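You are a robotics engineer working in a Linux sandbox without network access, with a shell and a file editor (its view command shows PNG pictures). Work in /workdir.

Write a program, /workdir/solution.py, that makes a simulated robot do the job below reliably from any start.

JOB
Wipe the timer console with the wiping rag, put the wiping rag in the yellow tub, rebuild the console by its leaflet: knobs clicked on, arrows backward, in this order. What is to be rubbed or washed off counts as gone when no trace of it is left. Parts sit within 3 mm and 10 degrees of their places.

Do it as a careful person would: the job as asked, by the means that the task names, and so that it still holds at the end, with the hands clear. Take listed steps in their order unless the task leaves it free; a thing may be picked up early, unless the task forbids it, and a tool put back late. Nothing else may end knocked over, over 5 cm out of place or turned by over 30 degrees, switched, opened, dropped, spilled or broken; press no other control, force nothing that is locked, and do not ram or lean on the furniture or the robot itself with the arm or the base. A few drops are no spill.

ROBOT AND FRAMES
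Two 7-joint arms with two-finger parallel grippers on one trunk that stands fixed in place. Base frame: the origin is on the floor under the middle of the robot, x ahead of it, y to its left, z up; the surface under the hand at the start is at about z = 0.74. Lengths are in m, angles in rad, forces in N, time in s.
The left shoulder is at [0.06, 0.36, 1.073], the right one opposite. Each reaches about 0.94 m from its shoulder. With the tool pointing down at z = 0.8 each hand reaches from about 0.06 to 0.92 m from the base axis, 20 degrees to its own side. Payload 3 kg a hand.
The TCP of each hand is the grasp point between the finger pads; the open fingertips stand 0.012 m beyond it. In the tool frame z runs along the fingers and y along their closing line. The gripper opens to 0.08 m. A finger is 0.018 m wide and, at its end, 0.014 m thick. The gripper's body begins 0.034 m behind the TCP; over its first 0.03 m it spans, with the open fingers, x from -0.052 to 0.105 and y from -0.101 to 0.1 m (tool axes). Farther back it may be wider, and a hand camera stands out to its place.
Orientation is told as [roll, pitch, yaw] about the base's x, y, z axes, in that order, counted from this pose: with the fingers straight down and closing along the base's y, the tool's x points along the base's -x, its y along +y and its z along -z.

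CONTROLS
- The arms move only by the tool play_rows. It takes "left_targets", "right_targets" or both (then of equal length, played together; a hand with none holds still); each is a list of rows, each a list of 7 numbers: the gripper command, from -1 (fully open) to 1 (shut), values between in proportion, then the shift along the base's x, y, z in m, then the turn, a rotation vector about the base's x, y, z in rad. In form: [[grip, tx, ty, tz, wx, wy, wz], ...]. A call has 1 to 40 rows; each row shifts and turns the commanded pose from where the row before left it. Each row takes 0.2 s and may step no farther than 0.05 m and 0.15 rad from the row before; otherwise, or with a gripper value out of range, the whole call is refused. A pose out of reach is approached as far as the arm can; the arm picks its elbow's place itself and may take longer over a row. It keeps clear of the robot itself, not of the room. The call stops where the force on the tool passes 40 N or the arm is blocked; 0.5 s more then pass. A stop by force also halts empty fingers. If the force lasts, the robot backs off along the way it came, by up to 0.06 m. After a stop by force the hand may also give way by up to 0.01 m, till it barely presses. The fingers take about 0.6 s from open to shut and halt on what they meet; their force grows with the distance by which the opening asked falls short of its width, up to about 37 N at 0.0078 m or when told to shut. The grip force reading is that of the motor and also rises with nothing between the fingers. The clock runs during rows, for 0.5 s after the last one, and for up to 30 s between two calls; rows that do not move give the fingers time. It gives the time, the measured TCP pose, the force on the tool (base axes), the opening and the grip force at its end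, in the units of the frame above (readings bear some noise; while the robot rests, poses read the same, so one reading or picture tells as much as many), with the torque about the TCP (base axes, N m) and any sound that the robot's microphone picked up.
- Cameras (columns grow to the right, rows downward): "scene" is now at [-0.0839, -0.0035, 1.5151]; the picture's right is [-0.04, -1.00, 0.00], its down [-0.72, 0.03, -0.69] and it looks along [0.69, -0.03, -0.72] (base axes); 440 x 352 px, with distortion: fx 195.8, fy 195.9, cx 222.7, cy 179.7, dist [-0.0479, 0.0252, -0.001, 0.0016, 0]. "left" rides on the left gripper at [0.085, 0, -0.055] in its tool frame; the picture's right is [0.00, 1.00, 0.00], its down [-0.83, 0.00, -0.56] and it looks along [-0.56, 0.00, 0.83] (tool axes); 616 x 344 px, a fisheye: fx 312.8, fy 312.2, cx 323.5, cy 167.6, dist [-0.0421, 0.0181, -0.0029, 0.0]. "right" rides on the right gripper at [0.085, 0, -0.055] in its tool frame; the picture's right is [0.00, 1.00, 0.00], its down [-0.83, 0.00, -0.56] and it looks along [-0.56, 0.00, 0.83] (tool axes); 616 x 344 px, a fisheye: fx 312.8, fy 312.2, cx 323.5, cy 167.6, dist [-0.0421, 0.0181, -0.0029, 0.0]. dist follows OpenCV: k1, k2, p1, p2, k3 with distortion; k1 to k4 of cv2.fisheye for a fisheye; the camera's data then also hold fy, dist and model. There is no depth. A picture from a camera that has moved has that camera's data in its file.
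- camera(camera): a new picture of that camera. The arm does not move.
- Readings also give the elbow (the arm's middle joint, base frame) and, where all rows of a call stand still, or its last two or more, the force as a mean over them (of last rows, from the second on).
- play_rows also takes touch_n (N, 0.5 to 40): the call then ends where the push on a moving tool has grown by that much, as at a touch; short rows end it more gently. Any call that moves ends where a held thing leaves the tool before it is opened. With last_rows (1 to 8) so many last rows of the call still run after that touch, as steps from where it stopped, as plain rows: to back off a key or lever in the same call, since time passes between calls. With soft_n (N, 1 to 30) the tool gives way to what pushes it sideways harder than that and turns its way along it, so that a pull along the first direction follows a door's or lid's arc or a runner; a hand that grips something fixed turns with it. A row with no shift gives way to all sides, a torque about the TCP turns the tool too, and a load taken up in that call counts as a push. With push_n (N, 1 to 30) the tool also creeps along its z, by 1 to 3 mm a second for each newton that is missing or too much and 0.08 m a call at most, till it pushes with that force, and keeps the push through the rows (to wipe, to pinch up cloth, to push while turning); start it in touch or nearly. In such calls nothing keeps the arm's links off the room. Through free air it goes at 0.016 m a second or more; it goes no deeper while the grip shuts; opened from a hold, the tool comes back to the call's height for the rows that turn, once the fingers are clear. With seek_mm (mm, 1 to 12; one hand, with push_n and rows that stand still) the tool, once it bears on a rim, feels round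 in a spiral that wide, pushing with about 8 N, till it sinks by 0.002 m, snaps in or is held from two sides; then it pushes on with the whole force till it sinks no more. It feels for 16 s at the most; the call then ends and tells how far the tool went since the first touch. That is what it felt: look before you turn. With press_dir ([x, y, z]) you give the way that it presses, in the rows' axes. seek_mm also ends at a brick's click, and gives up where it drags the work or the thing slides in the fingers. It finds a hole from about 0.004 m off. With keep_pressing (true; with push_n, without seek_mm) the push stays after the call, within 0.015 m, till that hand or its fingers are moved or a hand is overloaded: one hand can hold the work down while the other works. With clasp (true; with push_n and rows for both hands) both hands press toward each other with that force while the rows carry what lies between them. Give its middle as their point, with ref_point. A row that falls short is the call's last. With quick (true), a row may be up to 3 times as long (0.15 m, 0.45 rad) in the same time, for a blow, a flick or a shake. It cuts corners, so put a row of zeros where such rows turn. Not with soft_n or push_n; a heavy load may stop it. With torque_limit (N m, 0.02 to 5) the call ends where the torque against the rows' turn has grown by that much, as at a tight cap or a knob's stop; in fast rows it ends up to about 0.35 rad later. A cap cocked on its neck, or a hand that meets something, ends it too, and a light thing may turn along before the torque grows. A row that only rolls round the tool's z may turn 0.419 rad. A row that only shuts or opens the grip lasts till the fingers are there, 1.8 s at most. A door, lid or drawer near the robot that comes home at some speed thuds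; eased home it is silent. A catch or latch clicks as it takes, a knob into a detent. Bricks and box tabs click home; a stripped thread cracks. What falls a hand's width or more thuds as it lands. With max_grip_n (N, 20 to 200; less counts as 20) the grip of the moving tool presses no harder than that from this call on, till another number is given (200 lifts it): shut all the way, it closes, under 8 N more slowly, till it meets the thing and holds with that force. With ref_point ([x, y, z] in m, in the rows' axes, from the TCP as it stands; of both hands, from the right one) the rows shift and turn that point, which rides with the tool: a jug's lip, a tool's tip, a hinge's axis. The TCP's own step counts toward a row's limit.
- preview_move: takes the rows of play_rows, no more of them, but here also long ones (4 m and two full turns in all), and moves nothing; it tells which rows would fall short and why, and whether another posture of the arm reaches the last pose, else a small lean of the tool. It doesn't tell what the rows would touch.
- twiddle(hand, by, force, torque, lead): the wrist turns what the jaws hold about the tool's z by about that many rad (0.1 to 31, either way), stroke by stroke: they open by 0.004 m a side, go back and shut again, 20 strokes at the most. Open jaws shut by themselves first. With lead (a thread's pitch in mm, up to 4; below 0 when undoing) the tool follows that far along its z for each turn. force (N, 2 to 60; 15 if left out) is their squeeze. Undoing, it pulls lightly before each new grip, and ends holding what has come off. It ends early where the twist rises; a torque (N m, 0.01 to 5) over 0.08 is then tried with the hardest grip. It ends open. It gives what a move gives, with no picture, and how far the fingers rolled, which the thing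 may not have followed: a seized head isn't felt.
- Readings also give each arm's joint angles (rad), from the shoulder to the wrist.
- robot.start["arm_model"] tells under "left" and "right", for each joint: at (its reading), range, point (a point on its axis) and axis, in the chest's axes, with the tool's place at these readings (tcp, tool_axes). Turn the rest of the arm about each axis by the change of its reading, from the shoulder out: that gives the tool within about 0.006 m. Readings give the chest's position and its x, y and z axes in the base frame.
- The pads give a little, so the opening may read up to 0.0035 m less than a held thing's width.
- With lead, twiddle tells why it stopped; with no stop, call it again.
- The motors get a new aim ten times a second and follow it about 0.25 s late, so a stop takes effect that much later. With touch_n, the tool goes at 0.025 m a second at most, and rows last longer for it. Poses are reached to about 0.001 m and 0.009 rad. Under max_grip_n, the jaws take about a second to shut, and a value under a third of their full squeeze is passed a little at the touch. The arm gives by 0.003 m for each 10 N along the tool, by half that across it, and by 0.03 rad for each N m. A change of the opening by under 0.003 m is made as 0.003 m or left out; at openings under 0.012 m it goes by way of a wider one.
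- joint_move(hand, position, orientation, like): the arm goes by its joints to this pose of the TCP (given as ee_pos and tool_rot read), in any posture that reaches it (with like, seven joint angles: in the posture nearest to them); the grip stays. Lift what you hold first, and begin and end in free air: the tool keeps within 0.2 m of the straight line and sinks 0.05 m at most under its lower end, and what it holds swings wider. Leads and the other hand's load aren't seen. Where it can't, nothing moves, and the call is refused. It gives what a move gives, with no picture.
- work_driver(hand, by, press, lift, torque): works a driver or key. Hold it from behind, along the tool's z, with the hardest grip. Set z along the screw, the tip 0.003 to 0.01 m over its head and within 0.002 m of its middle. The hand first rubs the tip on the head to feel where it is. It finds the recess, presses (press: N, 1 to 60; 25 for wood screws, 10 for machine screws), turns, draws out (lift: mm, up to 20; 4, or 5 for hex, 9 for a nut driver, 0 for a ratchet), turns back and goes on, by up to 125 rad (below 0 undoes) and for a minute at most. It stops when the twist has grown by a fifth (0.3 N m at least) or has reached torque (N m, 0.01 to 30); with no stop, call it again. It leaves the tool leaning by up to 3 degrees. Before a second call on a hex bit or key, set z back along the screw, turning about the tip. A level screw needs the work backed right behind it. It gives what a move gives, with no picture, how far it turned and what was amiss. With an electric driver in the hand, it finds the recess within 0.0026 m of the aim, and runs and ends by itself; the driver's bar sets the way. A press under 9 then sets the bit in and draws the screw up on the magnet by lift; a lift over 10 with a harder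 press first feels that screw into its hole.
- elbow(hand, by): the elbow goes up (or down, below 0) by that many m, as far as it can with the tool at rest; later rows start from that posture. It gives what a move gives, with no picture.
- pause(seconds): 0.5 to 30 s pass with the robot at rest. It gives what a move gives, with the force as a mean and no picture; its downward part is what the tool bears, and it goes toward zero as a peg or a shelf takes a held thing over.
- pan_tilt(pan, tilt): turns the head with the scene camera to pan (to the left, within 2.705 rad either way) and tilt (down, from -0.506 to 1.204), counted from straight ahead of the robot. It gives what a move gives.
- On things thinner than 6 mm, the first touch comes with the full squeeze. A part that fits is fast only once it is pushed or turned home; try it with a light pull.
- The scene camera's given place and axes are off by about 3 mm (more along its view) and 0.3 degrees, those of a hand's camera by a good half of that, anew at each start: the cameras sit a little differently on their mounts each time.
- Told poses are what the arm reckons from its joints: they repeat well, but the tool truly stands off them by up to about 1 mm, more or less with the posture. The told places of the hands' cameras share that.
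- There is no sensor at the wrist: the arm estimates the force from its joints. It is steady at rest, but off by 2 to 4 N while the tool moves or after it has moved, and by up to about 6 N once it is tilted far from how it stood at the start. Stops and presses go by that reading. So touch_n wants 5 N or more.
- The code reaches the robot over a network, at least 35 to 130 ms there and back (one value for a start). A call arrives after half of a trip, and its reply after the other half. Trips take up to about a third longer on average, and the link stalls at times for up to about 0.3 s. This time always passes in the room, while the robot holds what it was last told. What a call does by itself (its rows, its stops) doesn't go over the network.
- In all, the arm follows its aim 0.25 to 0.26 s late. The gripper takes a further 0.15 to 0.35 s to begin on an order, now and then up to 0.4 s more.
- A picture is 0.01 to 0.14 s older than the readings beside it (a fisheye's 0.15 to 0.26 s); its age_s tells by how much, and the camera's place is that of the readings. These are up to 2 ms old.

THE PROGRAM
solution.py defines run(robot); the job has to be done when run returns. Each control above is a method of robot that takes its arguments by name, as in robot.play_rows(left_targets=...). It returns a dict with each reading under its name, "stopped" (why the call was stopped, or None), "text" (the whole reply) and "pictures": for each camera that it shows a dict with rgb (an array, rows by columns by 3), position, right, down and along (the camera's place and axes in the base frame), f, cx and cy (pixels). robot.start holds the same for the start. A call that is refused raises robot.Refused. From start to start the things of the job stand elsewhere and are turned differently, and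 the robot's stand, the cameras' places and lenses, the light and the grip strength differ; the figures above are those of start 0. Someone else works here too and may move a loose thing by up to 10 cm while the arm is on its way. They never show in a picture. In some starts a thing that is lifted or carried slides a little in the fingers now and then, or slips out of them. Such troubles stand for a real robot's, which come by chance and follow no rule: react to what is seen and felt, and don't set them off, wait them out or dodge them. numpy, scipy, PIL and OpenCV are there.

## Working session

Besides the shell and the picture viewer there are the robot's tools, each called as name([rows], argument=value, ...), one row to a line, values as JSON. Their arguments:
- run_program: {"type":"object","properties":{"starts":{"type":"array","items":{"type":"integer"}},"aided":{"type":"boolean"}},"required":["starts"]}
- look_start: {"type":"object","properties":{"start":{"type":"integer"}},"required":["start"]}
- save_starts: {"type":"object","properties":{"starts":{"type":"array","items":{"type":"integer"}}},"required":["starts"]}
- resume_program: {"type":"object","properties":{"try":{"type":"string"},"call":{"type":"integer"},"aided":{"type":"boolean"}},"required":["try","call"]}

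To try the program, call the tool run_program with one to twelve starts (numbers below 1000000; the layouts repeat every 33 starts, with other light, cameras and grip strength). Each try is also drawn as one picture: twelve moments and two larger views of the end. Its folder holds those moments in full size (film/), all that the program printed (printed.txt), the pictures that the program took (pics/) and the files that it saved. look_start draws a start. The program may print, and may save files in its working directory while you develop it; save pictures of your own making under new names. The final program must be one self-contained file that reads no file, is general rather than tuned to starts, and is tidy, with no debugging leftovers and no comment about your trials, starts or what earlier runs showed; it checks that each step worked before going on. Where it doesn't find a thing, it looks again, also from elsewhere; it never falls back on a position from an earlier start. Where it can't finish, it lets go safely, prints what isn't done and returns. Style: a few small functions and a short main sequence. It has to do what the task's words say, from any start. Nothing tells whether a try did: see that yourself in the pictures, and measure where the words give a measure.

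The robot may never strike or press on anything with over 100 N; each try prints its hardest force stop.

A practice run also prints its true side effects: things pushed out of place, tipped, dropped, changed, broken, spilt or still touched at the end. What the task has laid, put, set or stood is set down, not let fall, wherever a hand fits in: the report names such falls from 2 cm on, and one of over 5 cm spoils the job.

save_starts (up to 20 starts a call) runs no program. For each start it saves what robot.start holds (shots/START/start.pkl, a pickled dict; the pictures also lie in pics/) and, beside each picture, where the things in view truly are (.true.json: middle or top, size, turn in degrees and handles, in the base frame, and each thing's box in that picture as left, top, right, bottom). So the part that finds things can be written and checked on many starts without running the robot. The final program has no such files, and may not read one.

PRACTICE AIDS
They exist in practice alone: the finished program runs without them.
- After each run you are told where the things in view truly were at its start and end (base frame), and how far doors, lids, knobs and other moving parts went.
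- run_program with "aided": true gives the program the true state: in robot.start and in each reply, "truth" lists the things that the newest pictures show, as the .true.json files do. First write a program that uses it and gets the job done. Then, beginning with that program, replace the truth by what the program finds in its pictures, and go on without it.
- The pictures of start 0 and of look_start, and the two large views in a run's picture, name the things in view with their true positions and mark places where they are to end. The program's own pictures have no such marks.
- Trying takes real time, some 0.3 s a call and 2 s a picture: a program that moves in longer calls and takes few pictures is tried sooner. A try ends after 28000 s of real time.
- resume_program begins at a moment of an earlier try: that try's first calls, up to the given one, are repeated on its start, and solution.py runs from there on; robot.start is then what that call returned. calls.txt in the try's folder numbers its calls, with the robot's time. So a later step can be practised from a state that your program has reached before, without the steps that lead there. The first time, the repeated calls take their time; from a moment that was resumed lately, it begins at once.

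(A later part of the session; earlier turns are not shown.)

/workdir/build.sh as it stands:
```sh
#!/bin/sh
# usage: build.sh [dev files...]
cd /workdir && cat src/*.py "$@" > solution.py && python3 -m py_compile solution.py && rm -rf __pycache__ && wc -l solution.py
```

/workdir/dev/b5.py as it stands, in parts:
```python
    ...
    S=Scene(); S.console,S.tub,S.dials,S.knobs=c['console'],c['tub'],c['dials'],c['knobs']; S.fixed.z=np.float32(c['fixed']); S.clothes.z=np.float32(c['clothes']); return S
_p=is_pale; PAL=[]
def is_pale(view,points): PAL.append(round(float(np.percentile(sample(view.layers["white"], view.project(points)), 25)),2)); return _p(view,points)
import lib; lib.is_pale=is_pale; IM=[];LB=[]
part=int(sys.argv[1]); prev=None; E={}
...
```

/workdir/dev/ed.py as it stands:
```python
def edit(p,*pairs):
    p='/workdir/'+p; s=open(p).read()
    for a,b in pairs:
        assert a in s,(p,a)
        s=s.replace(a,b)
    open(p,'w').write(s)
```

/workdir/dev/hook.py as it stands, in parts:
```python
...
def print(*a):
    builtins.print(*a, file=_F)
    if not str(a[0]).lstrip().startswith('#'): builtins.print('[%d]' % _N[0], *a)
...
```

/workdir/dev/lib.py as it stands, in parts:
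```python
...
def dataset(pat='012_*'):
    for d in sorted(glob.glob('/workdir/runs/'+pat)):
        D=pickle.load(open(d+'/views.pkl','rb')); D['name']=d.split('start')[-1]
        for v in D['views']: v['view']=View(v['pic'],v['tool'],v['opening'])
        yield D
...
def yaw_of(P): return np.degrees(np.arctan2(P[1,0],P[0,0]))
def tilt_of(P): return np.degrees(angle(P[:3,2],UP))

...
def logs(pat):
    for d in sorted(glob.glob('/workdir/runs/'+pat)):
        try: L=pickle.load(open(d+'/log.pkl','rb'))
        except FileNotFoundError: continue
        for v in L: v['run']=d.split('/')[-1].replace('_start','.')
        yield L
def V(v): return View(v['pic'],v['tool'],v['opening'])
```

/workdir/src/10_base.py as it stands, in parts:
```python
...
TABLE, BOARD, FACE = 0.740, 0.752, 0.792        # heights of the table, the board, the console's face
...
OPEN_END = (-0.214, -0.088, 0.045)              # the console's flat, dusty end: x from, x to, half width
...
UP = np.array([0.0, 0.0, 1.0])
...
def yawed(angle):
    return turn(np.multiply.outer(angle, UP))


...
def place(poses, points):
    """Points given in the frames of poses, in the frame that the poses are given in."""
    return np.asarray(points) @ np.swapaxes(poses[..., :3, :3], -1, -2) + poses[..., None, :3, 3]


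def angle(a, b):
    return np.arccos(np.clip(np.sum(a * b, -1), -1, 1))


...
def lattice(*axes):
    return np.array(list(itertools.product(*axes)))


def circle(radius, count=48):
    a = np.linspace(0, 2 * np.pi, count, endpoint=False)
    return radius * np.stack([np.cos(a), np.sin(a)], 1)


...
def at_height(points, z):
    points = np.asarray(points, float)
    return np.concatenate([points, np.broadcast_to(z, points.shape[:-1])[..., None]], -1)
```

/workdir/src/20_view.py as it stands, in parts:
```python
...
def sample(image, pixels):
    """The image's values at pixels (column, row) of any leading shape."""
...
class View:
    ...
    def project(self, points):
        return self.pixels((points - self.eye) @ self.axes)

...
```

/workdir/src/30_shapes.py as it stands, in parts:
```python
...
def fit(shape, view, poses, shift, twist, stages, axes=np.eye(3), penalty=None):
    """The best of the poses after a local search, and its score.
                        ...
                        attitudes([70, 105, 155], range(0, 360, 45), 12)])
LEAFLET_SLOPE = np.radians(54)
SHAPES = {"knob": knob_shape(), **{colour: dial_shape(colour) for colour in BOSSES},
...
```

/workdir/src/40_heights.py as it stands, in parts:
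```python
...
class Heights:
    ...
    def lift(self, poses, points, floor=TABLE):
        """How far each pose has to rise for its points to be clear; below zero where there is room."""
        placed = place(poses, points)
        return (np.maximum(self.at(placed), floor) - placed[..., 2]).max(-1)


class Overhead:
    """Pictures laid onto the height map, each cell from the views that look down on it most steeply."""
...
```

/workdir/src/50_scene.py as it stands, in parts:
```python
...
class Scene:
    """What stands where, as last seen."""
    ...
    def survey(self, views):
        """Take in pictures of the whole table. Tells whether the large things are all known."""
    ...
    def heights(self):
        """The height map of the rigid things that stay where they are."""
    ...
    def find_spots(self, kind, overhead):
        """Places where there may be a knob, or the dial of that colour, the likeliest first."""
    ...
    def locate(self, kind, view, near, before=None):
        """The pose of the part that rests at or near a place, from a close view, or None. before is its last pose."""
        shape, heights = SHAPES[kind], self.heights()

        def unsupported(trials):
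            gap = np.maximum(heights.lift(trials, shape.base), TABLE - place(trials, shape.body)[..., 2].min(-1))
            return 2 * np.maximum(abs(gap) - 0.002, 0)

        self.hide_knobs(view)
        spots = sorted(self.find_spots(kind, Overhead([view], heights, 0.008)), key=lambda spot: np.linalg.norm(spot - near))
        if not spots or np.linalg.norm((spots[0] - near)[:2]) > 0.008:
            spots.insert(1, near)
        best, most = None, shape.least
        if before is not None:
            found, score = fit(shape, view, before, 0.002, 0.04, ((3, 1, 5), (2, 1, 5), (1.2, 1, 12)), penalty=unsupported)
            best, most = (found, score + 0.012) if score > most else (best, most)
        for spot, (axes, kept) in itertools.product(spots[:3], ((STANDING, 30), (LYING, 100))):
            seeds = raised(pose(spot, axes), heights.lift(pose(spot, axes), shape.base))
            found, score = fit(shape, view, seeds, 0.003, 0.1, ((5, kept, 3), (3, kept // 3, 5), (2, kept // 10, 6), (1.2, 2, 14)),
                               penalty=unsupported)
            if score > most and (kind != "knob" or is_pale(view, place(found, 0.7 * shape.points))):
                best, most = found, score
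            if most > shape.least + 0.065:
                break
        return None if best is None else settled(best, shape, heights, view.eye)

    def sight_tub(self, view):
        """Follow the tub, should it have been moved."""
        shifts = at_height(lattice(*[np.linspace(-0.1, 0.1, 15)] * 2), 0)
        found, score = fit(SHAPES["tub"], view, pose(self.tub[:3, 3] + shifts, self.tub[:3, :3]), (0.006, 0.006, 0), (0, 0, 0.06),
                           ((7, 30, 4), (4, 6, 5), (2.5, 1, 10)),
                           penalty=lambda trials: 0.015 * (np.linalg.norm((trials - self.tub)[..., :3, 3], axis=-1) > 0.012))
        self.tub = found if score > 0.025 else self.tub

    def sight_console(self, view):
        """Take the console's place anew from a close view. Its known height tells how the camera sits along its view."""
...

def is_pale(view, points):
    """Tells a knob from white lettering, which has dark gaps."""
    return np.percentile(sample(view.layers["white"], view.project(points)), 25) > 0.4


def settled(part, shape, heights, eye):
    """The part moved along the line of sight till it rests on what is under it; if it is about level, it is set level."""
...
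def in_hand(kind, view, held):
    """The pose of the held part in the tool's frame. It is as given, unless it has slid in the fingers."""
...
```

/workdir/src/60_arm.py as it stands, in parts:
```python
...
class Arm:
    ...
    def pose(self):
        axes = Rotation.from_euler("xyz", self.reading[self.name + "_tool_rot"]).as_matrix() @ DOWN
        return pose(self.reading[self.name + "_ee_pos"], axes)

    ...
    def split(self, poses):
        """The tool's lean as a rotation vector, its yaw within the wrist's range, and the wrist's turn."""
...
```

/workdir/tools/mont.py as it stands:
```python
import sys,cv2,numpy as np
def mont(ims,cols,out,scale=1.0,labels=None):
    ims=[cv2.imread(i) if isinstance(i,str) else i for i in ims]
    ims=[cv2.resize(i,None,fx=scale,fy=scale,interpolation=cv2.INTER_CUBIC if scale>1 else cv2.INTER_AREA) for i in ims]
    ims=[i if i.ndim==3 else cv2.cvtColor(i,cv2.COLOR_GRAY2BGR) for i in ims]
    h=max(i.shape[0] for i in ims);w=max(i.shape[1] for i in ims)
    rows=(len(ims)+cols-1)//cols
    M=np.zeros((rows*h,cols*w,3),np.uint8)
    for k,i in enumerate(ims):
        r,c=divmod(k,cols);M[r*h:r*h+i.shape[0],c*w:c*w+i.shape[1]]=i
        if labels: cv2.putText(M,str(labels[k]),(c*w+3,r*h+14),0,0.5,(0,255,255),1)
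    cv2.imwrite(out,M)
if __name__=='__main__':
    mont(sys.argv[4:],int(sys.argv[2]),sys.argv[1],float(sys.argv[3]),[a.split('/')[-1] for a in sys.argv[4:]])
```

View /workdir/v/p.png

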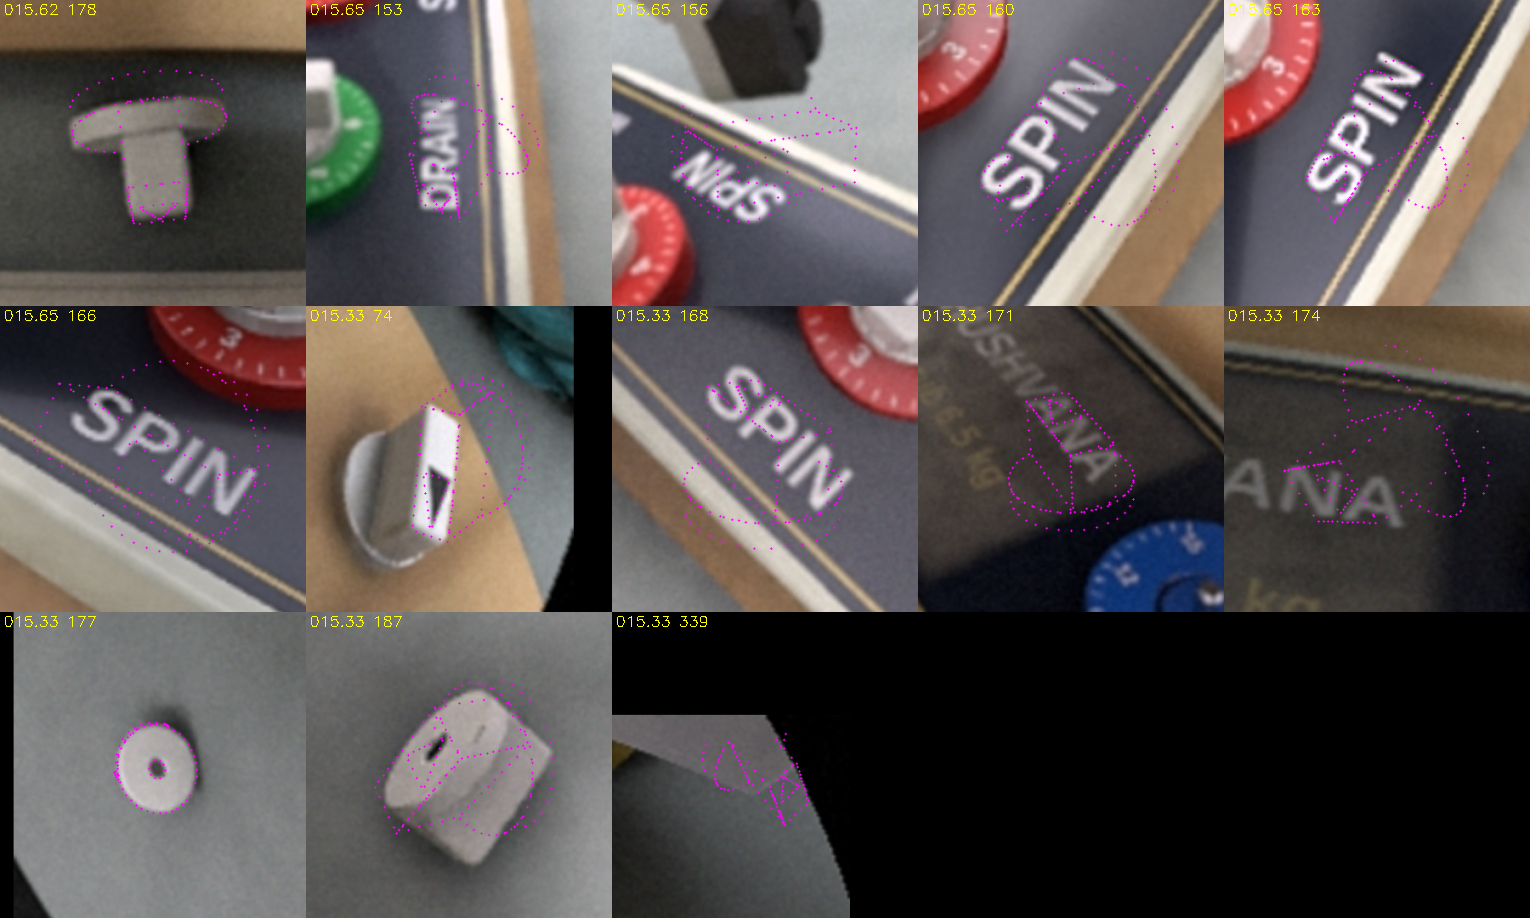

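```bash
cd /workdir && python3 - <<'E'
import sys,re; sys.path.insert(0,'dev')
from ed import edit
edit('src/50_scene.py',
('''        def unsupported(trials):
            gap = np.maximum(heights.lift(trials, shape.base), TABLE - place(trials, shape.body)[..., 2].min(-1))
            return 2 * np.maximum(abs(gap) - 0.002, 0)
''','''        def unsupported(trials):
            gap = np.maximum(heights.lift(trials, shape.base), TABLE - place(trials, shape.body)[..., 2].min(-1))
            tipping = angle(trials[..., 2:3, :3], RESTING).min(-1) * (kind == "knob")
            return 2 * np.maximum(abs(gap) - 0.002, 0) + 0.15 * np.minimum(tipping, 0.12)
'''),
('''        spots = sorted(self.find_spots(kind, Overhead([view], heights, 0.008)), key=lambda spot: np.linalg.norm(spot - near))
''','''        spots = sorted(self.find_spots(kind, Overhead([view], heights, 0.008)), key=lambda spot: np.linalg.norm(spot - near))
        spots = [spot for spot in spots if np.linalg.norm(spot - near) < 0.14]
'''),
('''            if score > most and (kind != "knob" or is_pale(view, place(found, 0.7 * shape.points))):
''','''            score -= 0.06 * (kind == "knob" and found[2, 3] > FACE)      # white lettering is somewhat like a knob
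            if score > most:
'''),
('''fit(shape, view, seeds, 0.003, 0.1, ((5, kept''','''fit(shape, view, seeds, 0.004, 0.1, ((5, kept'''),
('''def is_pale(view, points):
    """Tells a knob from white lettering, which has dark gaps."""
    return np.percentile(sample(view.layers["white"], view.project(points)), 25) > 0.4


''',''))
edit('src/30_shapes.py',('''LEAFLET_SLOPE =''','''RESTING = np.array([UP, -UP, (0, 1, -0.02), (0, -1, -0.02), (0.848, 0, -0.53), (-0.848, 0, -0.53)])    # up, for a knob at rest
LEAFLET_SLOPE ='''))
s=open('dev/b5.py').read()
s=s.replace("_p=is_pale; PAL=[]","PAL=[]").replace("import lib; lib.is_pale=is_pale; ","")
open('dev/b5.py','w').write(s)
E
cd dev; (python3 b5.py 0 > /tmp/o1 2>&1 & python3 b5.py 1 > /tmp/o2 2>&1; wait; cat /tmp/o1 /tmp/o2)
```

```text
other 32 med [ 0.8 -0.2 -0.   0.  -0.1 14.8  1.   0.4] min [-2.05 -2.22 -2.66 -4.03 -7.35 11.1   1.    0.31]
lying 15 med [-0.1  0.9  0.1  0.6  0.4  8.3  1.   2.6] min [-1.88 -1.06 -0.04 -1.93 -0.45  5.1   1.    0.41]
other 9 med [ 0.1 -1.6  0.2  0.  -0.7 15.5  1.   0.4] min [-1.41 -3.14 -0.05  0.   -5.23  8.1   1.    0.33]
lying 26 med [ 0.4  0.3 -0.1 -0.1 -0.2  8.2  1.   2.6] min [-0.23 -2.87 -0.14 -0.4  -3.26  5.3   1.    0.38]
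```

```bash
cd /workdir/dev && cat > b6.py <<'E'
from lib import *
np.set_printoptions(suppress=True,linewidth=150); E=[]
for D in dataset():
    S=Scene(); ok=S.survey([v['view'] for v in D['views'] if v['tag']=='survey'])
    ks=[t['centre'] for t in D['truth'] if t['name']=='timer knob']
    print(D['name'],ok,'knob ranks',[min([i for i,s in enumerate(S.spots['knob']) if np.linalg.norm(s[:2]-k[:2])<0.02]+[9]) for k in ks],len(S.spots['knob']))
    for v in D['views']:
        if v['tag']=='survey' or not('dial' in v['tag'][0] or 'knob' in v['tag'][0]): continue
        kind='knob' if 'knob' in v['tag'][0] else v['tag'][0].split()[0]; near=np.array(v['tag'][1])+[.005,-.004,0]
        SCORES.clear(); P=S.locate(kind,v['view'],near)
        if P is None: print('  MISSED',kind,SCORES); continue
        t=min([t for t in v['truth'] if t['name']==v['tag'][0]],key=lambda t:np.linalg.norm(t['centre']-P[:3,3])); e=(P[:3,3]-t['centre'])*1000
        dy=(yaw_of(P)-t['yaw']+180)%360-180
        if t['tilt']>60: dy=(dy+90)%180-90
        E.append([*e,tilt_of(P)-t['tilt'],dy])
        if np.linalg.norm(e)>3.5 or abs(tilt_of(P)-t['tilt'])>5 or abs(dy)>6: print('  ',kind,np.round(e,1),'tilt %.0f/%s yaw %.0f'%(tilt_of(P),t['tilt'],dy),SCORES)
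print(len(E),np.round(np.mean(E,0),1),np.round(np.std(E,0),1))
E
cat > b7.py <<'E'
from lib import *
np.set_printoptions(suppress=True,linewidth=150)
E={'knob':[],'dial':[]}
for L in logs(sys.argv[1]):
    for v in L:
        if v['holds']=='rag':
            t=[t for t in v['truth'] if t['name']=='yellow tub'][0]; w=V(v); o=[]
            for d in [(0,0),(.03,0),(0,.05),(-.07,.03),(.07,-.07),(0,-.1),(-.1,0),(.1,0),(0,.1)]:
                S=Scene(); S.tub=pose([t['centre'][0]+d[0],t['centre'][1]+d[1],.795],yawed(np.radians(t['yaw']))); S.sight_tub(w)
                o.append((SCORES[-1],int(np.linalg.norm(S.tub[:2,3]-t['centre'][:2])*1000)))
            print(v['run'],o)
        if 'inhand' in v:
            w=V(v); S=Scene(); S.dials=v['dials']; S.console=v['console'].copy(); S.console[2,3]=FACE; S.sight_console(w); C=S.console
            k=v['holds']; h=w.tool@in_hand(k,w,v['held']); R=w.tool[:3,:3].T
            t=min([t for t in v['truth'] if t['name']==('timer knob' if k=='knob' else k+' dial')],key=lambda t:np.linalg.norm(t['centre']-h[:3,3]))
            c=[t for t in v['truth'] if t['name']=='timer console'][0]; ce=C[:3,3]-c['centre']-[0,0,.007]
            E['knob' if k=='knob' else 'dial'].append([*(R@(h[:3,3]-t['centre']-ce)*1000),(yaw_of(h)-t['yaw']+180)%360-180,tilt_of(h)-t['tilt'],SCORES[-1]*100])
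for k,e in E.items():
    e=np.array(e); print(k,len(e),'mean',np.round(e.mean(0),1),'sd',np.round(e.std(0),1),'max',np.round(abs(e).max(0),1),'minq',e[:,5].min().round(1))
E
(python3 b6.py > /tmp/o1 2>&1 & python3 b7.py '01[45]_*' > /tmp/o2 2>&1; wait; cat /tmp/o1 /tmp/o2)
```

```text
38 True knob ranks [1, 0, 2] 6
39 True knob ranks [1, 2, 0] 6
50 True knob ranks [1, 0, 2, 9] 6
   knob [-8.1  2.2  0. ] tilt 0/0 yaw -1 [0.17]
   green [1.9 0.4 4.9] tilt 9/7 yaw -2 [0.197]
54 True knob ranks [2, 0, 1] 6
58 True knob ranks [2, 1, 0] 6
62 True knob ranks [2, 1, 0] 6
   knob [ 1.7  0.3 -0.2] tilt 32/37 yaw -6 [0.129]
64 True knob ranks [1, 0, 2] 6
   red [1.7 3.5 0.5] tilt 0/0 yaw -0 [0.212]
   blue [0.9 4.8 0.5] tilt 0/0 yaw -1 [0.224]
66 True knob ranks [1, 0, 2, 9] 6
72 [ 0.5  0.3  0.2  0.  -0.3] [1.7 1.5 0.7 1.3 1.3]
014.44 [(0.078, 4), (0.063, 4), (0.063, 4), (0.063, 4), (0.063, 4), (0.063, 4), (0.063, 4), (0.063, 4), (0.063, 4)]
knob 13 mean [-0.6  0.2  0.1 -0.1  0.2  8.1] sd [1.  0.5 0.7 0.3 1.1 1. ] max [2.2 0.7 2.  0.7 2.3 9.7] minq 6.4
dial 13 mean [ 0.2  0.  -0.  -0.1  0.1  9.9] sd [0.7 0.6 0.6 1.1 0.7 3.8] max [ 1.4  1.1  1.3  3.3  1.3 14.3] minq 1.7
```

```bash
cd /workdir && ./build.sh dev/hook.py
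```

```text
1318 solution.py
```

run_program(starts=[83,91,87,99], aided=true)

```text
start 83: the program ran to its end; ended at 410 s after 233 calls; force stops 0; side effects: none; picture: runs/016_start83/film.png
truly, at the start (base frame, m): wiping rag middle [0.62, 0.422, 0.756], its own corners [[0.69, 0.397, 0.742], [0.693, 0.475, 0.755], [0.551, 0.444, 0.741], [0.644, 0.432, 0.76]], 23% lying open; timer console middle [0.52, -0.186, 0.785], turned 114.0 degrees; rag tub top [0.597, 0.228, 0.744], turned -81.0 degrees; blue dial middle [0.731, -0.067, 0.756], turned 2.0 degrees; green dial middle [0.768, 0.093, 0.756], turned 131.0 degrees; red dial middle [0.755, -0.208, 0.756], turned -21.0 degrees; timer knob middle [0.703, -0.126, 0.763], turned 175.0 degrees; timer knob middle [0.747, -0.293, 0.763], turned -8.0 degrees; timer knob middle [0.786, -0.446, 0.758], turned -28.0 degrees; yellow tub middle [0.597, 0.228, 0.767], turned -81.0 degrees; console parts board middle [0.645, -0.2, 0.753], turned -90.0 degrees; teal t-shirt middle [0.739, -0.608, 0.769], its own corners (two of the hem, then the upper outer ends) [[0.794, -0.592, 0.741], [0.781, -0.655, 0.741], [0.747, -0.708, 0.742], [0.694, -0.592, 0.741]], the middle of its top edge [0.744, -0.662, 0.767], 21% lying open; console leaflet middle [0.923, -0.205, 0.873], turned -91.0 degrees; yellow t-shirt middle [0.826, 0.256, 0.775], its own corners (two of the hem, then the upper outer ends) [[0.921, 0.27, 0.742], [0.835, 0.29, 0.742], [0.749, 0.323, 0.741], [0.865, 0.169, 0.741]], the middle of its top edge [0.74, 0.206, 0.749], 22% lying open
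truly, at the end (base frame, m): wiping rag middle [0.591, 0.213, 0.766], its own corners [[0.563, 0.23, 0.745], [0.622, 0.222, 0.745], [0.593, 0.223, 0.745], [0.61, 0.191, 0.767]], 17% lying open; timer console middle [0.526, -0.187, 0.785], turned 113.0 degrees; rag tub top [0.597, 0.228, 0.744], turned -81.0 degrees; blue dial middle [0.539, -0.232, 0.796], turned 112.0 degrees; green dial middle [0.505, -0.153, 0.796], turned 112.0 degrees; red dial middle [0.471, -0.074, 0.796], turned 113.0 degrees; timer knob middle [0.505, -0.153, 0.812], turned 113.0 degrees; timer knob middle [0.471, -0.075, 0.812], turned 114.0 degrees; timer knob middle [0.538, -0.231, 0.812], turned 112.0 degrees; door middle [0.15, 0.872, 0.999], turned to 0.0 degrees (shut 0.0, open 100.0)
truly, parts that move: door turns from 0 (shut) to 100 (open) degrees: 0 at the start, 0 to 0 on the way, 0 at the end
[233] Done.
[233] calls 233 pictures 44 lowest elbow 1.123 cpu 25

start 91: the program ran to its end; ended at 374 s after 209 calls; force stops 0; side effects: none; picture: runs/016_start91/film.png
truly, at the start (base frame, m): wiping rag middle [0.72, 0.322, 0.756], its own corners [[0.79, 0.297, 0.742], [0.793, 0.375, 0.755], [0.651, 0.344, 0.741], [0.744, 0.332, 0.76]], 23% lying open; timer console middle [0.69, -0.3, 0.785], turned -90.0 degrees; rag tub top [0.68, 0.126, 0.744], turned -77.0 degrees; blue dial middle [0.823, -0.15, 0.756], turned -55.0 degrees; green dial middle [0.871, -0.016, 0.756], turned 16.0 degrees; red dial middle [0.865, -0.374, 0.756], turned 119.0 degrees; timer knob middle [0.791, -0.268, 0.763], turned 122.0 degrees; timer knob middle [0.822, -0.481, 0.763], turned -150.0 degrees; timer knob middle [0.804, -0.567, 0.763], turned 53.0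 degrees; yellow tub middle [0.68, 0.126, 0.767], turned -77.0 degrees; yellow t-shirt middle [0.926, 0.156, 0.775], its own corners (two of the hem, then the upper outer ends) [[1.021, 0.17, 0.742], [0.935, 0.19, 0.742], [0.849, 0.223, 0.741], [0.965, 0.069, 0.741]], the middle of its top edge [0.84, 0.106, 0.749], 22% lying open
truly, at the end (base frame, m): wiping rag middle [0.668, 0.131, 0.766], its own corners [[0.704, 0.075, 0.745], [0.731, 0.125, 0.756], [0.696, 0.163, 0.745], [0.678, 0.122, 0.795]], 20% lying open; timer console middle [0.691, -0.3, 0.785], turned -90.0 degrees; rag tub top [0.68, 0.126, 0.744], turned -77.0 degrees; blue dial middle [0.697, -0.255, 0.796], turned -91.0 degrees; green dial middle [0.697, -0.34, 0.796], turned -89.0 degrees; red dial middle [0.698, -0.425, 0.796], turned -91.0 degrees; timer knob middle [0.697, -0.255, 0.812], turned -90.0 degrees; timer knob middle [0.697, -0.34, 0.812], turned -90.0 degrees; timer knob middle [0.697, -0.425, 0.812], turned -91.0 degrees; door middle [0.25, 0.772, 0.999], turned to 0.0 degrees (shut 0.0, open 100.0)
truly, parts that move: door turns from 0 (shut) to 100 (open) degrees: 0 at the start, 0 to 0 on the way, 0 at the end
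[209] Done.
[209] calls 209 pictures 40 lowest elbow 1.0219 cpu 23

start 87: the program ran to its end; ended at 364 s after 203 calls; force stops 1, the hardest at 52 N; side effects: none; picture: runs/016_start87/film.png
truly, at the start (base frame, m): wiping rag middle [0.62, 0.522, 0.756], its own corners [[0.69, 0.497, 0.742], [0.693, 0.575, 0.755], [0.551, 0.544, 0.741], [0.644, 0.531, 0.76]], 23% lying open; timer console middle [0.497, -0.083, 0.784], turned 124.0 degrees; rag tub top [0.589, 0.325, 0.744], turned -74.0 degrees; blue dial middle [0.78, 0.057, 0.755], turned 11.0 degrees; green dial middle [0.782, 0.203, 0.753], turned -144.0 degrees; red dial middle [0.726, -0.143, 0.756], turned -173.0 degrees; timer knob middle [0.752, -0.057, 0.763], turned 54.0 degrees; timer knob middle [0.74, -0.275, 0.763], turned -10.0 degrees; timer knob middle [0.79, -0.331, 0.757], turned -48.0 degrees; yellow tub middle [0.589, 0.325, 0.767], turned -74.0 degrees; console parts board middle [0.645, -0.1, 0.753], turned -90.0 degrees; yellow t-shirt middle [0.826, 0.356, 0.775], its own corners (two of the hem, then the upper outer ends) [[0.922, 0.37, 0.742], [0.835, 0.39, 0.742], [0.75, 0.423, 0.741], [0.865, 0.269, 0.741]], the middle of its top edge [0.74, 0.306, 0.749], 22% lying open
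truly, at the end (base frame, m): wiping rag middle [0.596, 0.332, 0.763], its own corners [[0.64, 0.28, 0.745], [0.648, 0.364, 0.759], [0.591, 0.35, 0.745], [0.574, 0.352, 0.782]], 19% lying open; timer console middle [0.49, -0.088, 0.784], turned 123.0 degrees; rag tub top [0.589, 0.325, 0.744], turned -74.0 degrees; blue dial middle [0.508, -0.129, 0.796], turned 118.0 degrees; green dial middle [0.462, -0.058, 0.793], turned 122.0 degrees; red dial middle [0.416, 0.013, 0.791], turned 121.0 degrees; timer knob middle [0.507, -0.13, 0.812], turned 123.0 degrees; timer knob middle [0.416, 0.014, 0.806], turned 123.0 degrees; timer knob middle [0.462, -0.058, 0.809], turned 123.0 degrees
[203] Done.
[203] calls 203 pictures 41 lowest elbow 1.0879 cpu 22

start 99: the program ran to its end; ended at 408 s after 239 calls; force stops 0; side effects: none; picture: runs/016_start99/film.png
truly, at the start (base frame, m): wiping rag middle [0.62, 0.322, 0.756], its own corners [[0.69, 0.297, 0.742], [0.693, 0.375, 0.755], [0.551, 0.344, 0.741], [0.644, 0.331, 0.76]], 23% lying open; timer console middle [0.59, -0.3, 0.785], turned -90.0 degrees; rag tub top [0.599, 0.133, 0.744], turned -97.0 degrees; blue dial middle [0.639, -0.019, 0.756], turned 10.0 degrees; green dial middle [0.701, -0.161, 0.756], turned 26.0 degrees; red dial middle [0.747, -0.299, 0.756], turned 89.0 degrees; timer knob middle [0.808, -0.209, 0.751], turned -178.0 degrees; timer knob middle [0.786, -0.428, 0.758], turned 9.0 degrees; timer knob middle [0.686, -0.55, 0.763], turned 41.0 degrees; yellow tub middle [0.599, 0.133, 0.767], turned -97.0 degrees; console parts board middle [0.645, -0.3, 0.753], turned -90.0 degrees; yellow t-shirt middle [0.826, 0.156, 0.775], its own corners (two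 of the hem, then the upper outer ends) [[0.922, 0.17, 0.742], [0.835, 0.19, 0.742], [0.75, 0.223, 0.741], [0.865, 0.069, 0.741]], the middle of its top edge [0.74, 0.106, 0.749], 22% lying open
truly, at the end (base frame, m): wiping rag middle [0.594, 0.139, 0.761], its own corners [[0.65, 0.119, 0.749], [0.632, 0.189, 0.763], [0.581, 0.187, 0.745], [0.614, 0.141, 0.754]], 20% lying open; timer console middle [0.591, -0.3, 0.785], turned -90.0 degrees; rag tub top [0.599, 0.133, 0.744], turned -97.0 degrees; blue dial middle [0.597, -0.254, 0.796], turned -91.0 degrees; green dial middle [0.597, -0.339, 0.796], turned -91.0 degrees; red dial middle [0.596, -0.424, 0.796], turned -89.0 degrees; timer knob middle [0.597, -0.255, 0.812], turned -90.0 degrees; timer knob middle [0.597, -0.425, 0.812], turned -90.0 degrees; timer knob middle [0.597, -0.34, 0.812], turned -90.0 degrees; door middle [0.151, 0.772, 0.999], turned to 0.0 degrees (shut 0.0, open 100.0)
truly, parts that move: door turns from 0 (shut) to 100 (open) degrees: 0 at the start, 0 to 0 on the way, 0 at the end
[239] Done.
[239] calls 239 pictures 44 lowest elbow 1.0738 cpu 33
```

```bash
cd /workdir && cat > dev/lg.sh <<'E'
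#!/bin/sh
# compact log: lg.sh RUN FROM TO
sed 's/the right tool went since the first touch//; s/the left tool went since the first touch//; s/it sank and bears again, or is held from two sides/SANK/; s/(the readings are from after the stop)//' /workdir/runs/$1/log.txt | awk -v a=${2:-0} -v b=${3:-9999} '{n=$1; sub("#","",n); if (n+0>=a && n+0<=b || $1!~/^#/) print}' | cut -c1-${4:-200}
E
chmod +x dev/lg.sh; dev/lg.sh 016_start87 12 135 | grep -v "^#[0-9]* console"
```

```text
#12 tub [0.186, 0.245, 0.161, 0.008, 0.138] [0.591 0.322]
#12 survey True [0.495, -0.085, 0.787] yaw 124 tilt 4 | err [-1.8, -2.1, -3.8] yaw -0 truetilt 4 {'red': [[0.72, -0.15]], 'green': [[0.78, 0.2]], 'blue': [[0.78, 0.05], [0.59, 0.56]], 'knob': [[0.74, 
 #18 t31 l {'touch_n': 6} [0.6323, 0.5162, 0.7562] F [0.6, -0.2, 1.8] w 0.0799 TOUCH
#19 GRIP left rag [0.6327, 0.5162, 0.7578] yaw -30 pitch -0 roll 0 w 0.0079 slant 180
 #23 t45 l {'touch_n': 6} [0.5788, -0.2097, 0.8112] F [2.0, -0.3, 1.5] w 0.0072 TOUCH
 #24 t54 l {'push_n': 6} [0.5645, -0.1749, 0.8106] F [1.7, -3.3, 6.3] w 0.0072 
 #25 t62 l {'push_n': 6} [0.5837, -0.2758, 0.8108] F [-0.3, -2.9, 4.9] w 0.0072 
 #26 t71 l {'push_n': 6} [0.5829, -0.1843, 0.8105] F [-1.8, -0.8, 3.7] w 0.0072 
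 #27 t75 l {'push_n': 6} [0.5824, -0.1379, 0.8106] F [0.7, 0.5, 4.9] w 0.0072 
#31 dusty 3
#34 dusty 1
#34 tub [] None
#38 sight_tub [0.035] [0.587 0.324] [[0.589, 0.325, 0.767]]
 #42 t98 l {'touch_n': 6} [0.5877, 0.3231, 0.7777] F [-1.0, 2.0, -0.6] w 0.007 
#56 tub [0.143, 0.242, 0.142, 0.002, 0.14] [0.59  0.323]
#56 survey True [0.495, -0.085, 0.787] yaw 124 tilt 4 | err [-1.9, -1.6, -4.4] yaw -0 truetilt 4 {'red': [[0.72, -0.15]], 'green': [[0.78, 0.2]], 'blue': [[0.78, 0.05]], 'knob': [[0.74, -0.28], [0.79,
#59 locate red [0.196] [0.725, -0.143, 0.756] yaw -173 tilt 0 | err [-0.8, -0.1, 0.5] yaw 0 truetilt 0
#62 locate red [0.176, 0.176] [0.726, -0.144, 0.756] yaw -173 tilt 0 | err [-0.5, -0.5, 0.5] yaw 0 truetilt 0
 #66 t131 r {'touch_n': 8} [0.7249, -0.1439, 0.765] F [1.8, 1.9, 2.8] w 0.0761 
#67 GRIP right red [0.7249, -0.1439, 0.7651] yaw 45 pitch 0 roll -0 w 0.0528 slant -0
#69 in_hand red [0.115] moved [-1.6, 0.6, 1.5] [0.422, 0.015, 0.845] yaw 123 tilt 3 | err [0.1, 0.0, -2.0] yaw -1 truetilt 4
#69 aim red [0.4186, 0.0172, 0.7968] yaw -19 pitch -5 roll 2
 #71 t140 r {'touch_n': 7} [0.4183, 0.0178, 0.7994] F [3.9, 1.1, 0.4] w 0.0528 TOUCH
#75 seated red red True [0.273, 0.157] [0.423, 0.017, 0.787] yaw 124 tilt 4 | err [2.5, -0.4, -4.5] yaw 2 truetilt 4
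#79 locate green [0.161] [0.783, 0.202, 0.753] yaw -144 tilt 20 | err [0.9, -1.1, 0.3] yaw -0 truetilt 19
#82 locate green [0.126, 0.126, 0.079] [0.783, 0.202, 0.753] yaw -144 tilt 18 | err [0.8, -0.6, -0.2] yaw 0 truetilt 19
 #86 t163 l {'touch_n': 8} [0.7853, 0.205, 0.7624] F [0.0, 0.4, -1.5] w 0.0756 
#87 GRIP left green [0.7852, 0.2049, 0.7625] yaw 36 pitch 10 roll 0 w 0.0533 slant -8
#89 in_hand green [0.008] moved [-4.5, -0.2, 5.9] [0.473, -0.059, 0.845] yaw 124 tilt 4 | err [3.1, -4.9, -5.2] yaw 1 truetilt 4
#89 aim green [0.4669, -0.0534, 0.8046] yaw -56 pitch -10 roll 3
 #91 t172 l {'touch_n': 7} [0.4674, -0.0538, 0.8044] F [-0.7, 0.0, -0.7] w 0.0533 TOUCH
#95 seated green green True [0.237, 0.072] [0.47, -0.057, 0.789] yaw 124 tilt 4 | err [2.2, -3.7, -4.6] yaw 1 truetilt 4
#98 locate blue [0.174] [0.781, 0.055, 0.754] yaw 9 tilt 22 | err [0.7, -1.8, -0.8] yaw -2 truetilt 23
#101 locate blue [0.158, 0.16] [0.781, 0.056, 0.754] yaw 9 tilt 23 | err [0.8, -0.7, -0.6] yaw -2 truetilt 23
 #105 t188 l {'touch_n': 8} [0.7852, 0.0563, 0.7655] F [0.3, 0.7, -0.7] w 0.0761 
#106 GRIP left blue [0.7853, 0.0559, 0.7659] yaw 1 pitch 0 roll 0 w 0.0523 slant -23
#106 aim blue None
 #110 t198 l {'touch_n': 6} [0.3856, -0.2574, 0.7569] F [1.4, 0.7, 0.3] w 0.0523 TOUCH
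#113 SET DOWN [0.3856, -0.2575, 0.8071] yaw -105 pitch -20 roll -0 tilt 3
#116 locate blue [0.219] [0.385, -0.257, 0.745] yaw -96 tilt 0 | err [-0.6, 0.4, 0.5] yaw -1 truetilt 0
#119 locate blue [0.194, 0.195] [0.386, -0.257, 0.745] yaw -96 tilt 0 | err [-0.1, -0.2, 0.5] yaw -1 truetilt 0
 #123 t214 l {'touch_n': 8} [0.386, -0.2564, 0.7538] F [-0.4, -0.9, -1.1] w 0.0761 
#124 GRIP left blue [0.3859, -0.2564, 0.7538] yaw -88 pitch -0 roll -0 w 0.0528 slant 0
#126 in_hand blue [0.114] moved [-2.8, -1.0, 4.6] [0.517, -0.124, 0.847] yaw 124 tilt 5 | err [-0.6, 2.7, -4.6] yaw -0 truetilt 4
#126 aim blue [0.5171, -0.1271, 0.8059] yaw 132 pitch 1 roll -3
 #128 t224 l {'touch_n': 7} [0.5174, -0.1272, 0.8144] F [-0.4, -0.2, -1.9] w 0.0528 TOUCH
 #129 t226 l {'push_n': 9} [0.5179, -0.1278, 0.8122] F [-2.3, 0.6, 8.9] w 0.0528 
 #130 t234 l {'push_n': 9, 'seek_mm': 4} [0.5137, -0.1268, 0.8049] F [1.2, -1.3, 0.8] w 0.0521 SANK : [-0.0039, 0.0008, -0.0077]
#134 seated blue blue True [0.298, 0.173] [0.511, -0.127, 0.792] yaw 123 tilt 4 | err [-1.3, 1.8, -3.7] yaw 5 truetilt 3
Done.
calls 203 pictures 41 lowest elbow 1.0879 cpu 22
```

View /workdir/runs/016_start87/film.png

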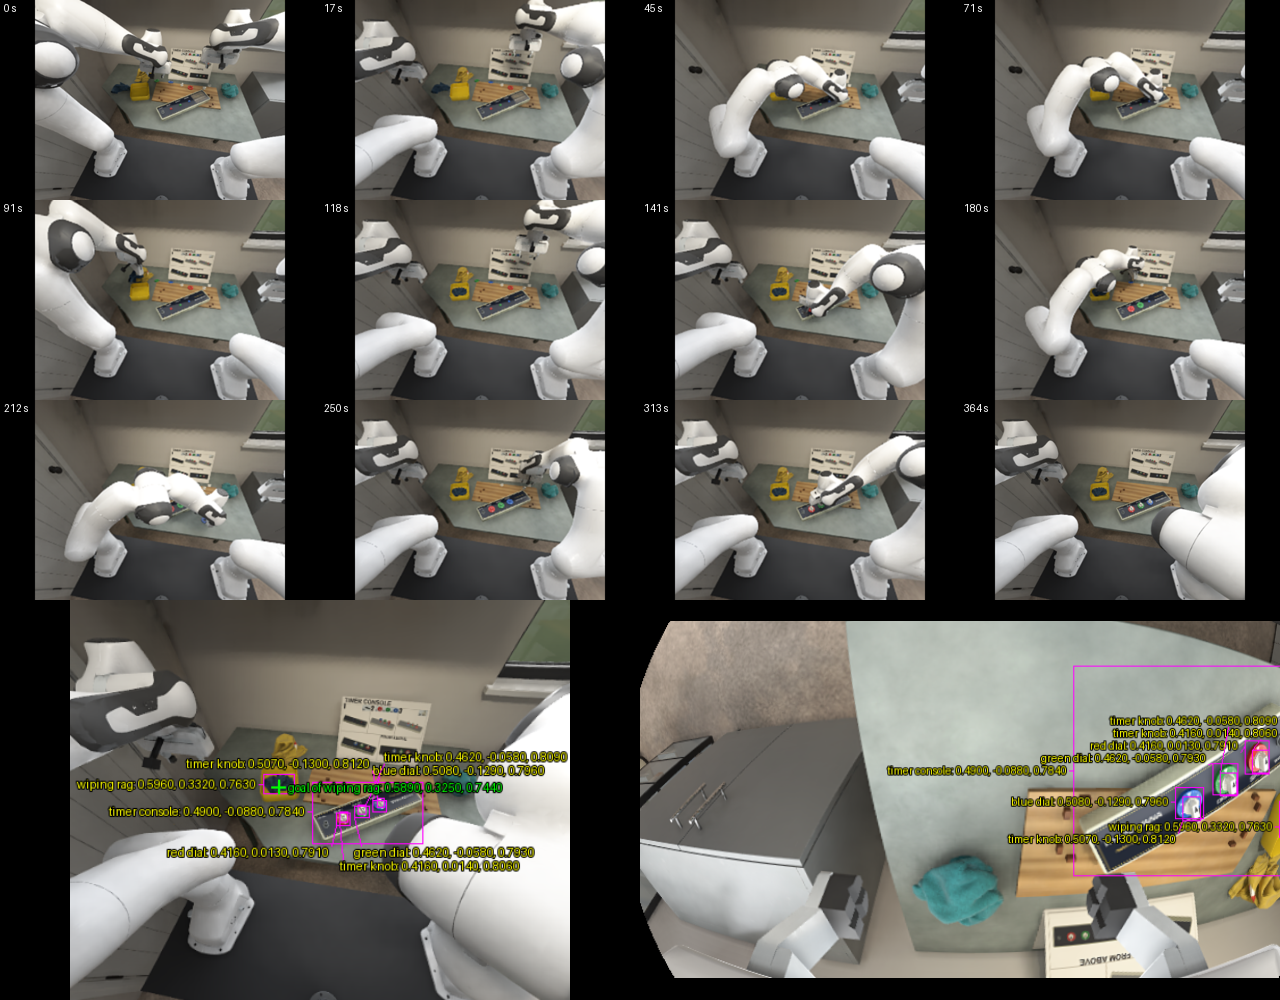

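```bash
cd /workdir && dev/lg.sh 016_start87 136 300 260| grep -v "^#[0-9]* console\|locate"; cat > dev/dust.py <<'E'
# flattened views of the console's open end in all dust checks
from lib import *
ims=[];lab=[]
for L in logs(sys.argv[1]):
    for v in L:
        if 'dust' in v:
            w=V(v); g=np.stack(np.meshgrid(np.linspace(-.222,-.07,228),np.linspace(.054,-.054,162)),-1)
            im=sample(w.image,w.project(place(v['console'],at_height(g,0))))
            im=np.uint8(np.clip(im[:,:,::-1]/np.percentile(im,90)*200,0,255)).copy()
            first,last,half=OPEN_END; P=lattice(np.linspace(first + 0.009, last - 0.009, 7), np.linspace(0.009 - half, half - 0.009, 5))
            for p in P[v['dust']]: cv2.circle(im,(int((p[0]+.222)*1500),int((.054-p[1])*1500)),3,(0,0,255),1)
            ims.append(im); lab.append(f"{v['run']} #{v['n']}")
mont(ims,6,'/workdir/v/p.png',1.1,lab)
E
cd dev; python3 dust.py '016_*'
```

```text
 #145 t259 r {'touch_n': 8} [0.7397, -0.2751, 0.7715] F [1.9, 2.0, 2.3] w 0.0437 
#146 GRIP right knob [0.7396, -0.2747, 0.7716] yaw 80 pitch -0 roll 0 w 0.0118 slant -0
#148 in_hand knob [0.086] moved [-0.4, 0.7, 1.6] [0.417, 0.014, 0.861] yaw 123 tilt 8 | err [0.6, -1.0, -2.3] yaw -1 truetilt 4
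#148 aim red [0.4151, 0.0118, 0.8125] yaw -147 pitch -1 roll 2
 #150 t268 r {'touch_n': 7} [0.415, 0.0119, 0.8245] F [-0.1, 1.4, 1.4] w 0.0118 TOUCH
 #151 t271 r {'push_n': 9} [0.415, 0.012, 0.8245] F [-2.0, -0.8, 9.1] w 0.0118 
 #152 t276 r {'push_n': 9, 'seek_mm': 4} [0.4176, 0.0132, 0.8162] F [1.5, 2.3, 1.1] w 0.0118 SANK : [0.0025, 0.0012, -0.0081]
 #153 t279 r {'push_n': 30} [0.4174, 0.0135, 0.8139] F [-6.2, -5.6, 29.8] w 0.0118  heard: snap
#157 seated knob red True [0.337, 0.134] [0.415, 0.012, 0.802] yaw 123 tilt 4 | err [-2.1, -1.4, -5.0] yaw -1 truetilt 3
 #167 t298 r {'touch_n': 8} [0.7925, -0.3295, 0.7674] F [2.3, 1.7, 0.4] w 0.0434 
#168 GRIP right knob [0.7926, -0.3296, 0.7679] yaw 49 pitch 10 roll 10 w 0.0118 slant -12
#170 in_hand knob [0.065] moved [-8.7, 0.9, 4.3] [0.454, -0.065, 0.861] yaw 122 tilt 4 | err [-5.1, -4.5, -5.2] yaw 0 truetilt 5
#172 in_hand knob [0.083] moved [-0.1, -0.5, -0.2] [0.46, -0.061, 0.865] yaw 123 tilt 3 | err [-4.9, -4.0, -6.5] yaw -0 truetilt 3
#172 aim green [0.4664, -0.0556, 0.8192] yaw -147 pitch -1 roll 2
 #174 t310 r {'touch_n': 7} [0.4664, -0.0559, 0.8275] F [-2.2, 0.1, 9.0] w 0.0118 TOUCH
 #175 t313 r {'push_n': 9} [0.4664, -0.0557, 0.8275] F [-1.9, 0.1, 10.3] w 0.0118 
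 #176 t320 r {'push_n': 9, 'seek_mm': 4} [0.4625, -0.0573, 0.8187] F [0.3, 2.4, 1.5] w 0.0118 SANK : [-0.0041, -0.002, -0.0089]
 #177 t322 r {'push_n': 30} [0.463, -0.0574, 0.8172] F [-6.1, -6.6, 29.3] w 0.0118  heard: snap
#181 seated knob green True [0.389, 0.138] [0.46, -0.06, 0.805] yaw 123 tilt 4 | err [-1.9, -2.0, -4.1] yaw -0 truetilt 3
 #191 t340 r {'touch_n': 8} [0.752, -0.0568, 0.7723] F [-1.0, 1.4, 1.5] w 0.0439 
#192 GRIP right knob [0.752, -0.0568, 0.7723] yaw 143 pitch 0 roll 0 w 0.0118 slant 0
#194 in_hand knob [0.07] moved [-0.9, 0.5, 2.1] [0.505, -0.133, 0.866] yaw 122 tilt 4 | err [-0.4, -0.9, -2.3] yaw -1 truetilt 4
#194 aim blue [0.5063, -0.1302, 0.8189] yaw -147 pitch 3 roll 2
 #196 t348 r {'touch_n': 7} [0.5063, -0.1302, 0.8292] F [1.1, 0.4, -2.1] w 0.0118 TOUCH
 #197 t350 r {'push_n': 9} [0.5071, -0.1296, 0.8219] F [-3.1, 0.6, 8.9] w 0.0118 
 #198 t352 r {'push_n': 30} [0.507, -0.1296, 0.8195] F [-1.0, 1.3, 4.4] w 0.0118 the force on the tool passed its limit at 52 N  heard: snap
#202 seated knob blue True [0.429, 0.159] [0.506, -0.131, 0.808] yaw 123 tilt 4 | err [-1.1, -1.1, -4.2] yaw -0 truetilt 3
Done.
calls 203 pictures 41 lowest elbow 1.0879 cpu 22
```

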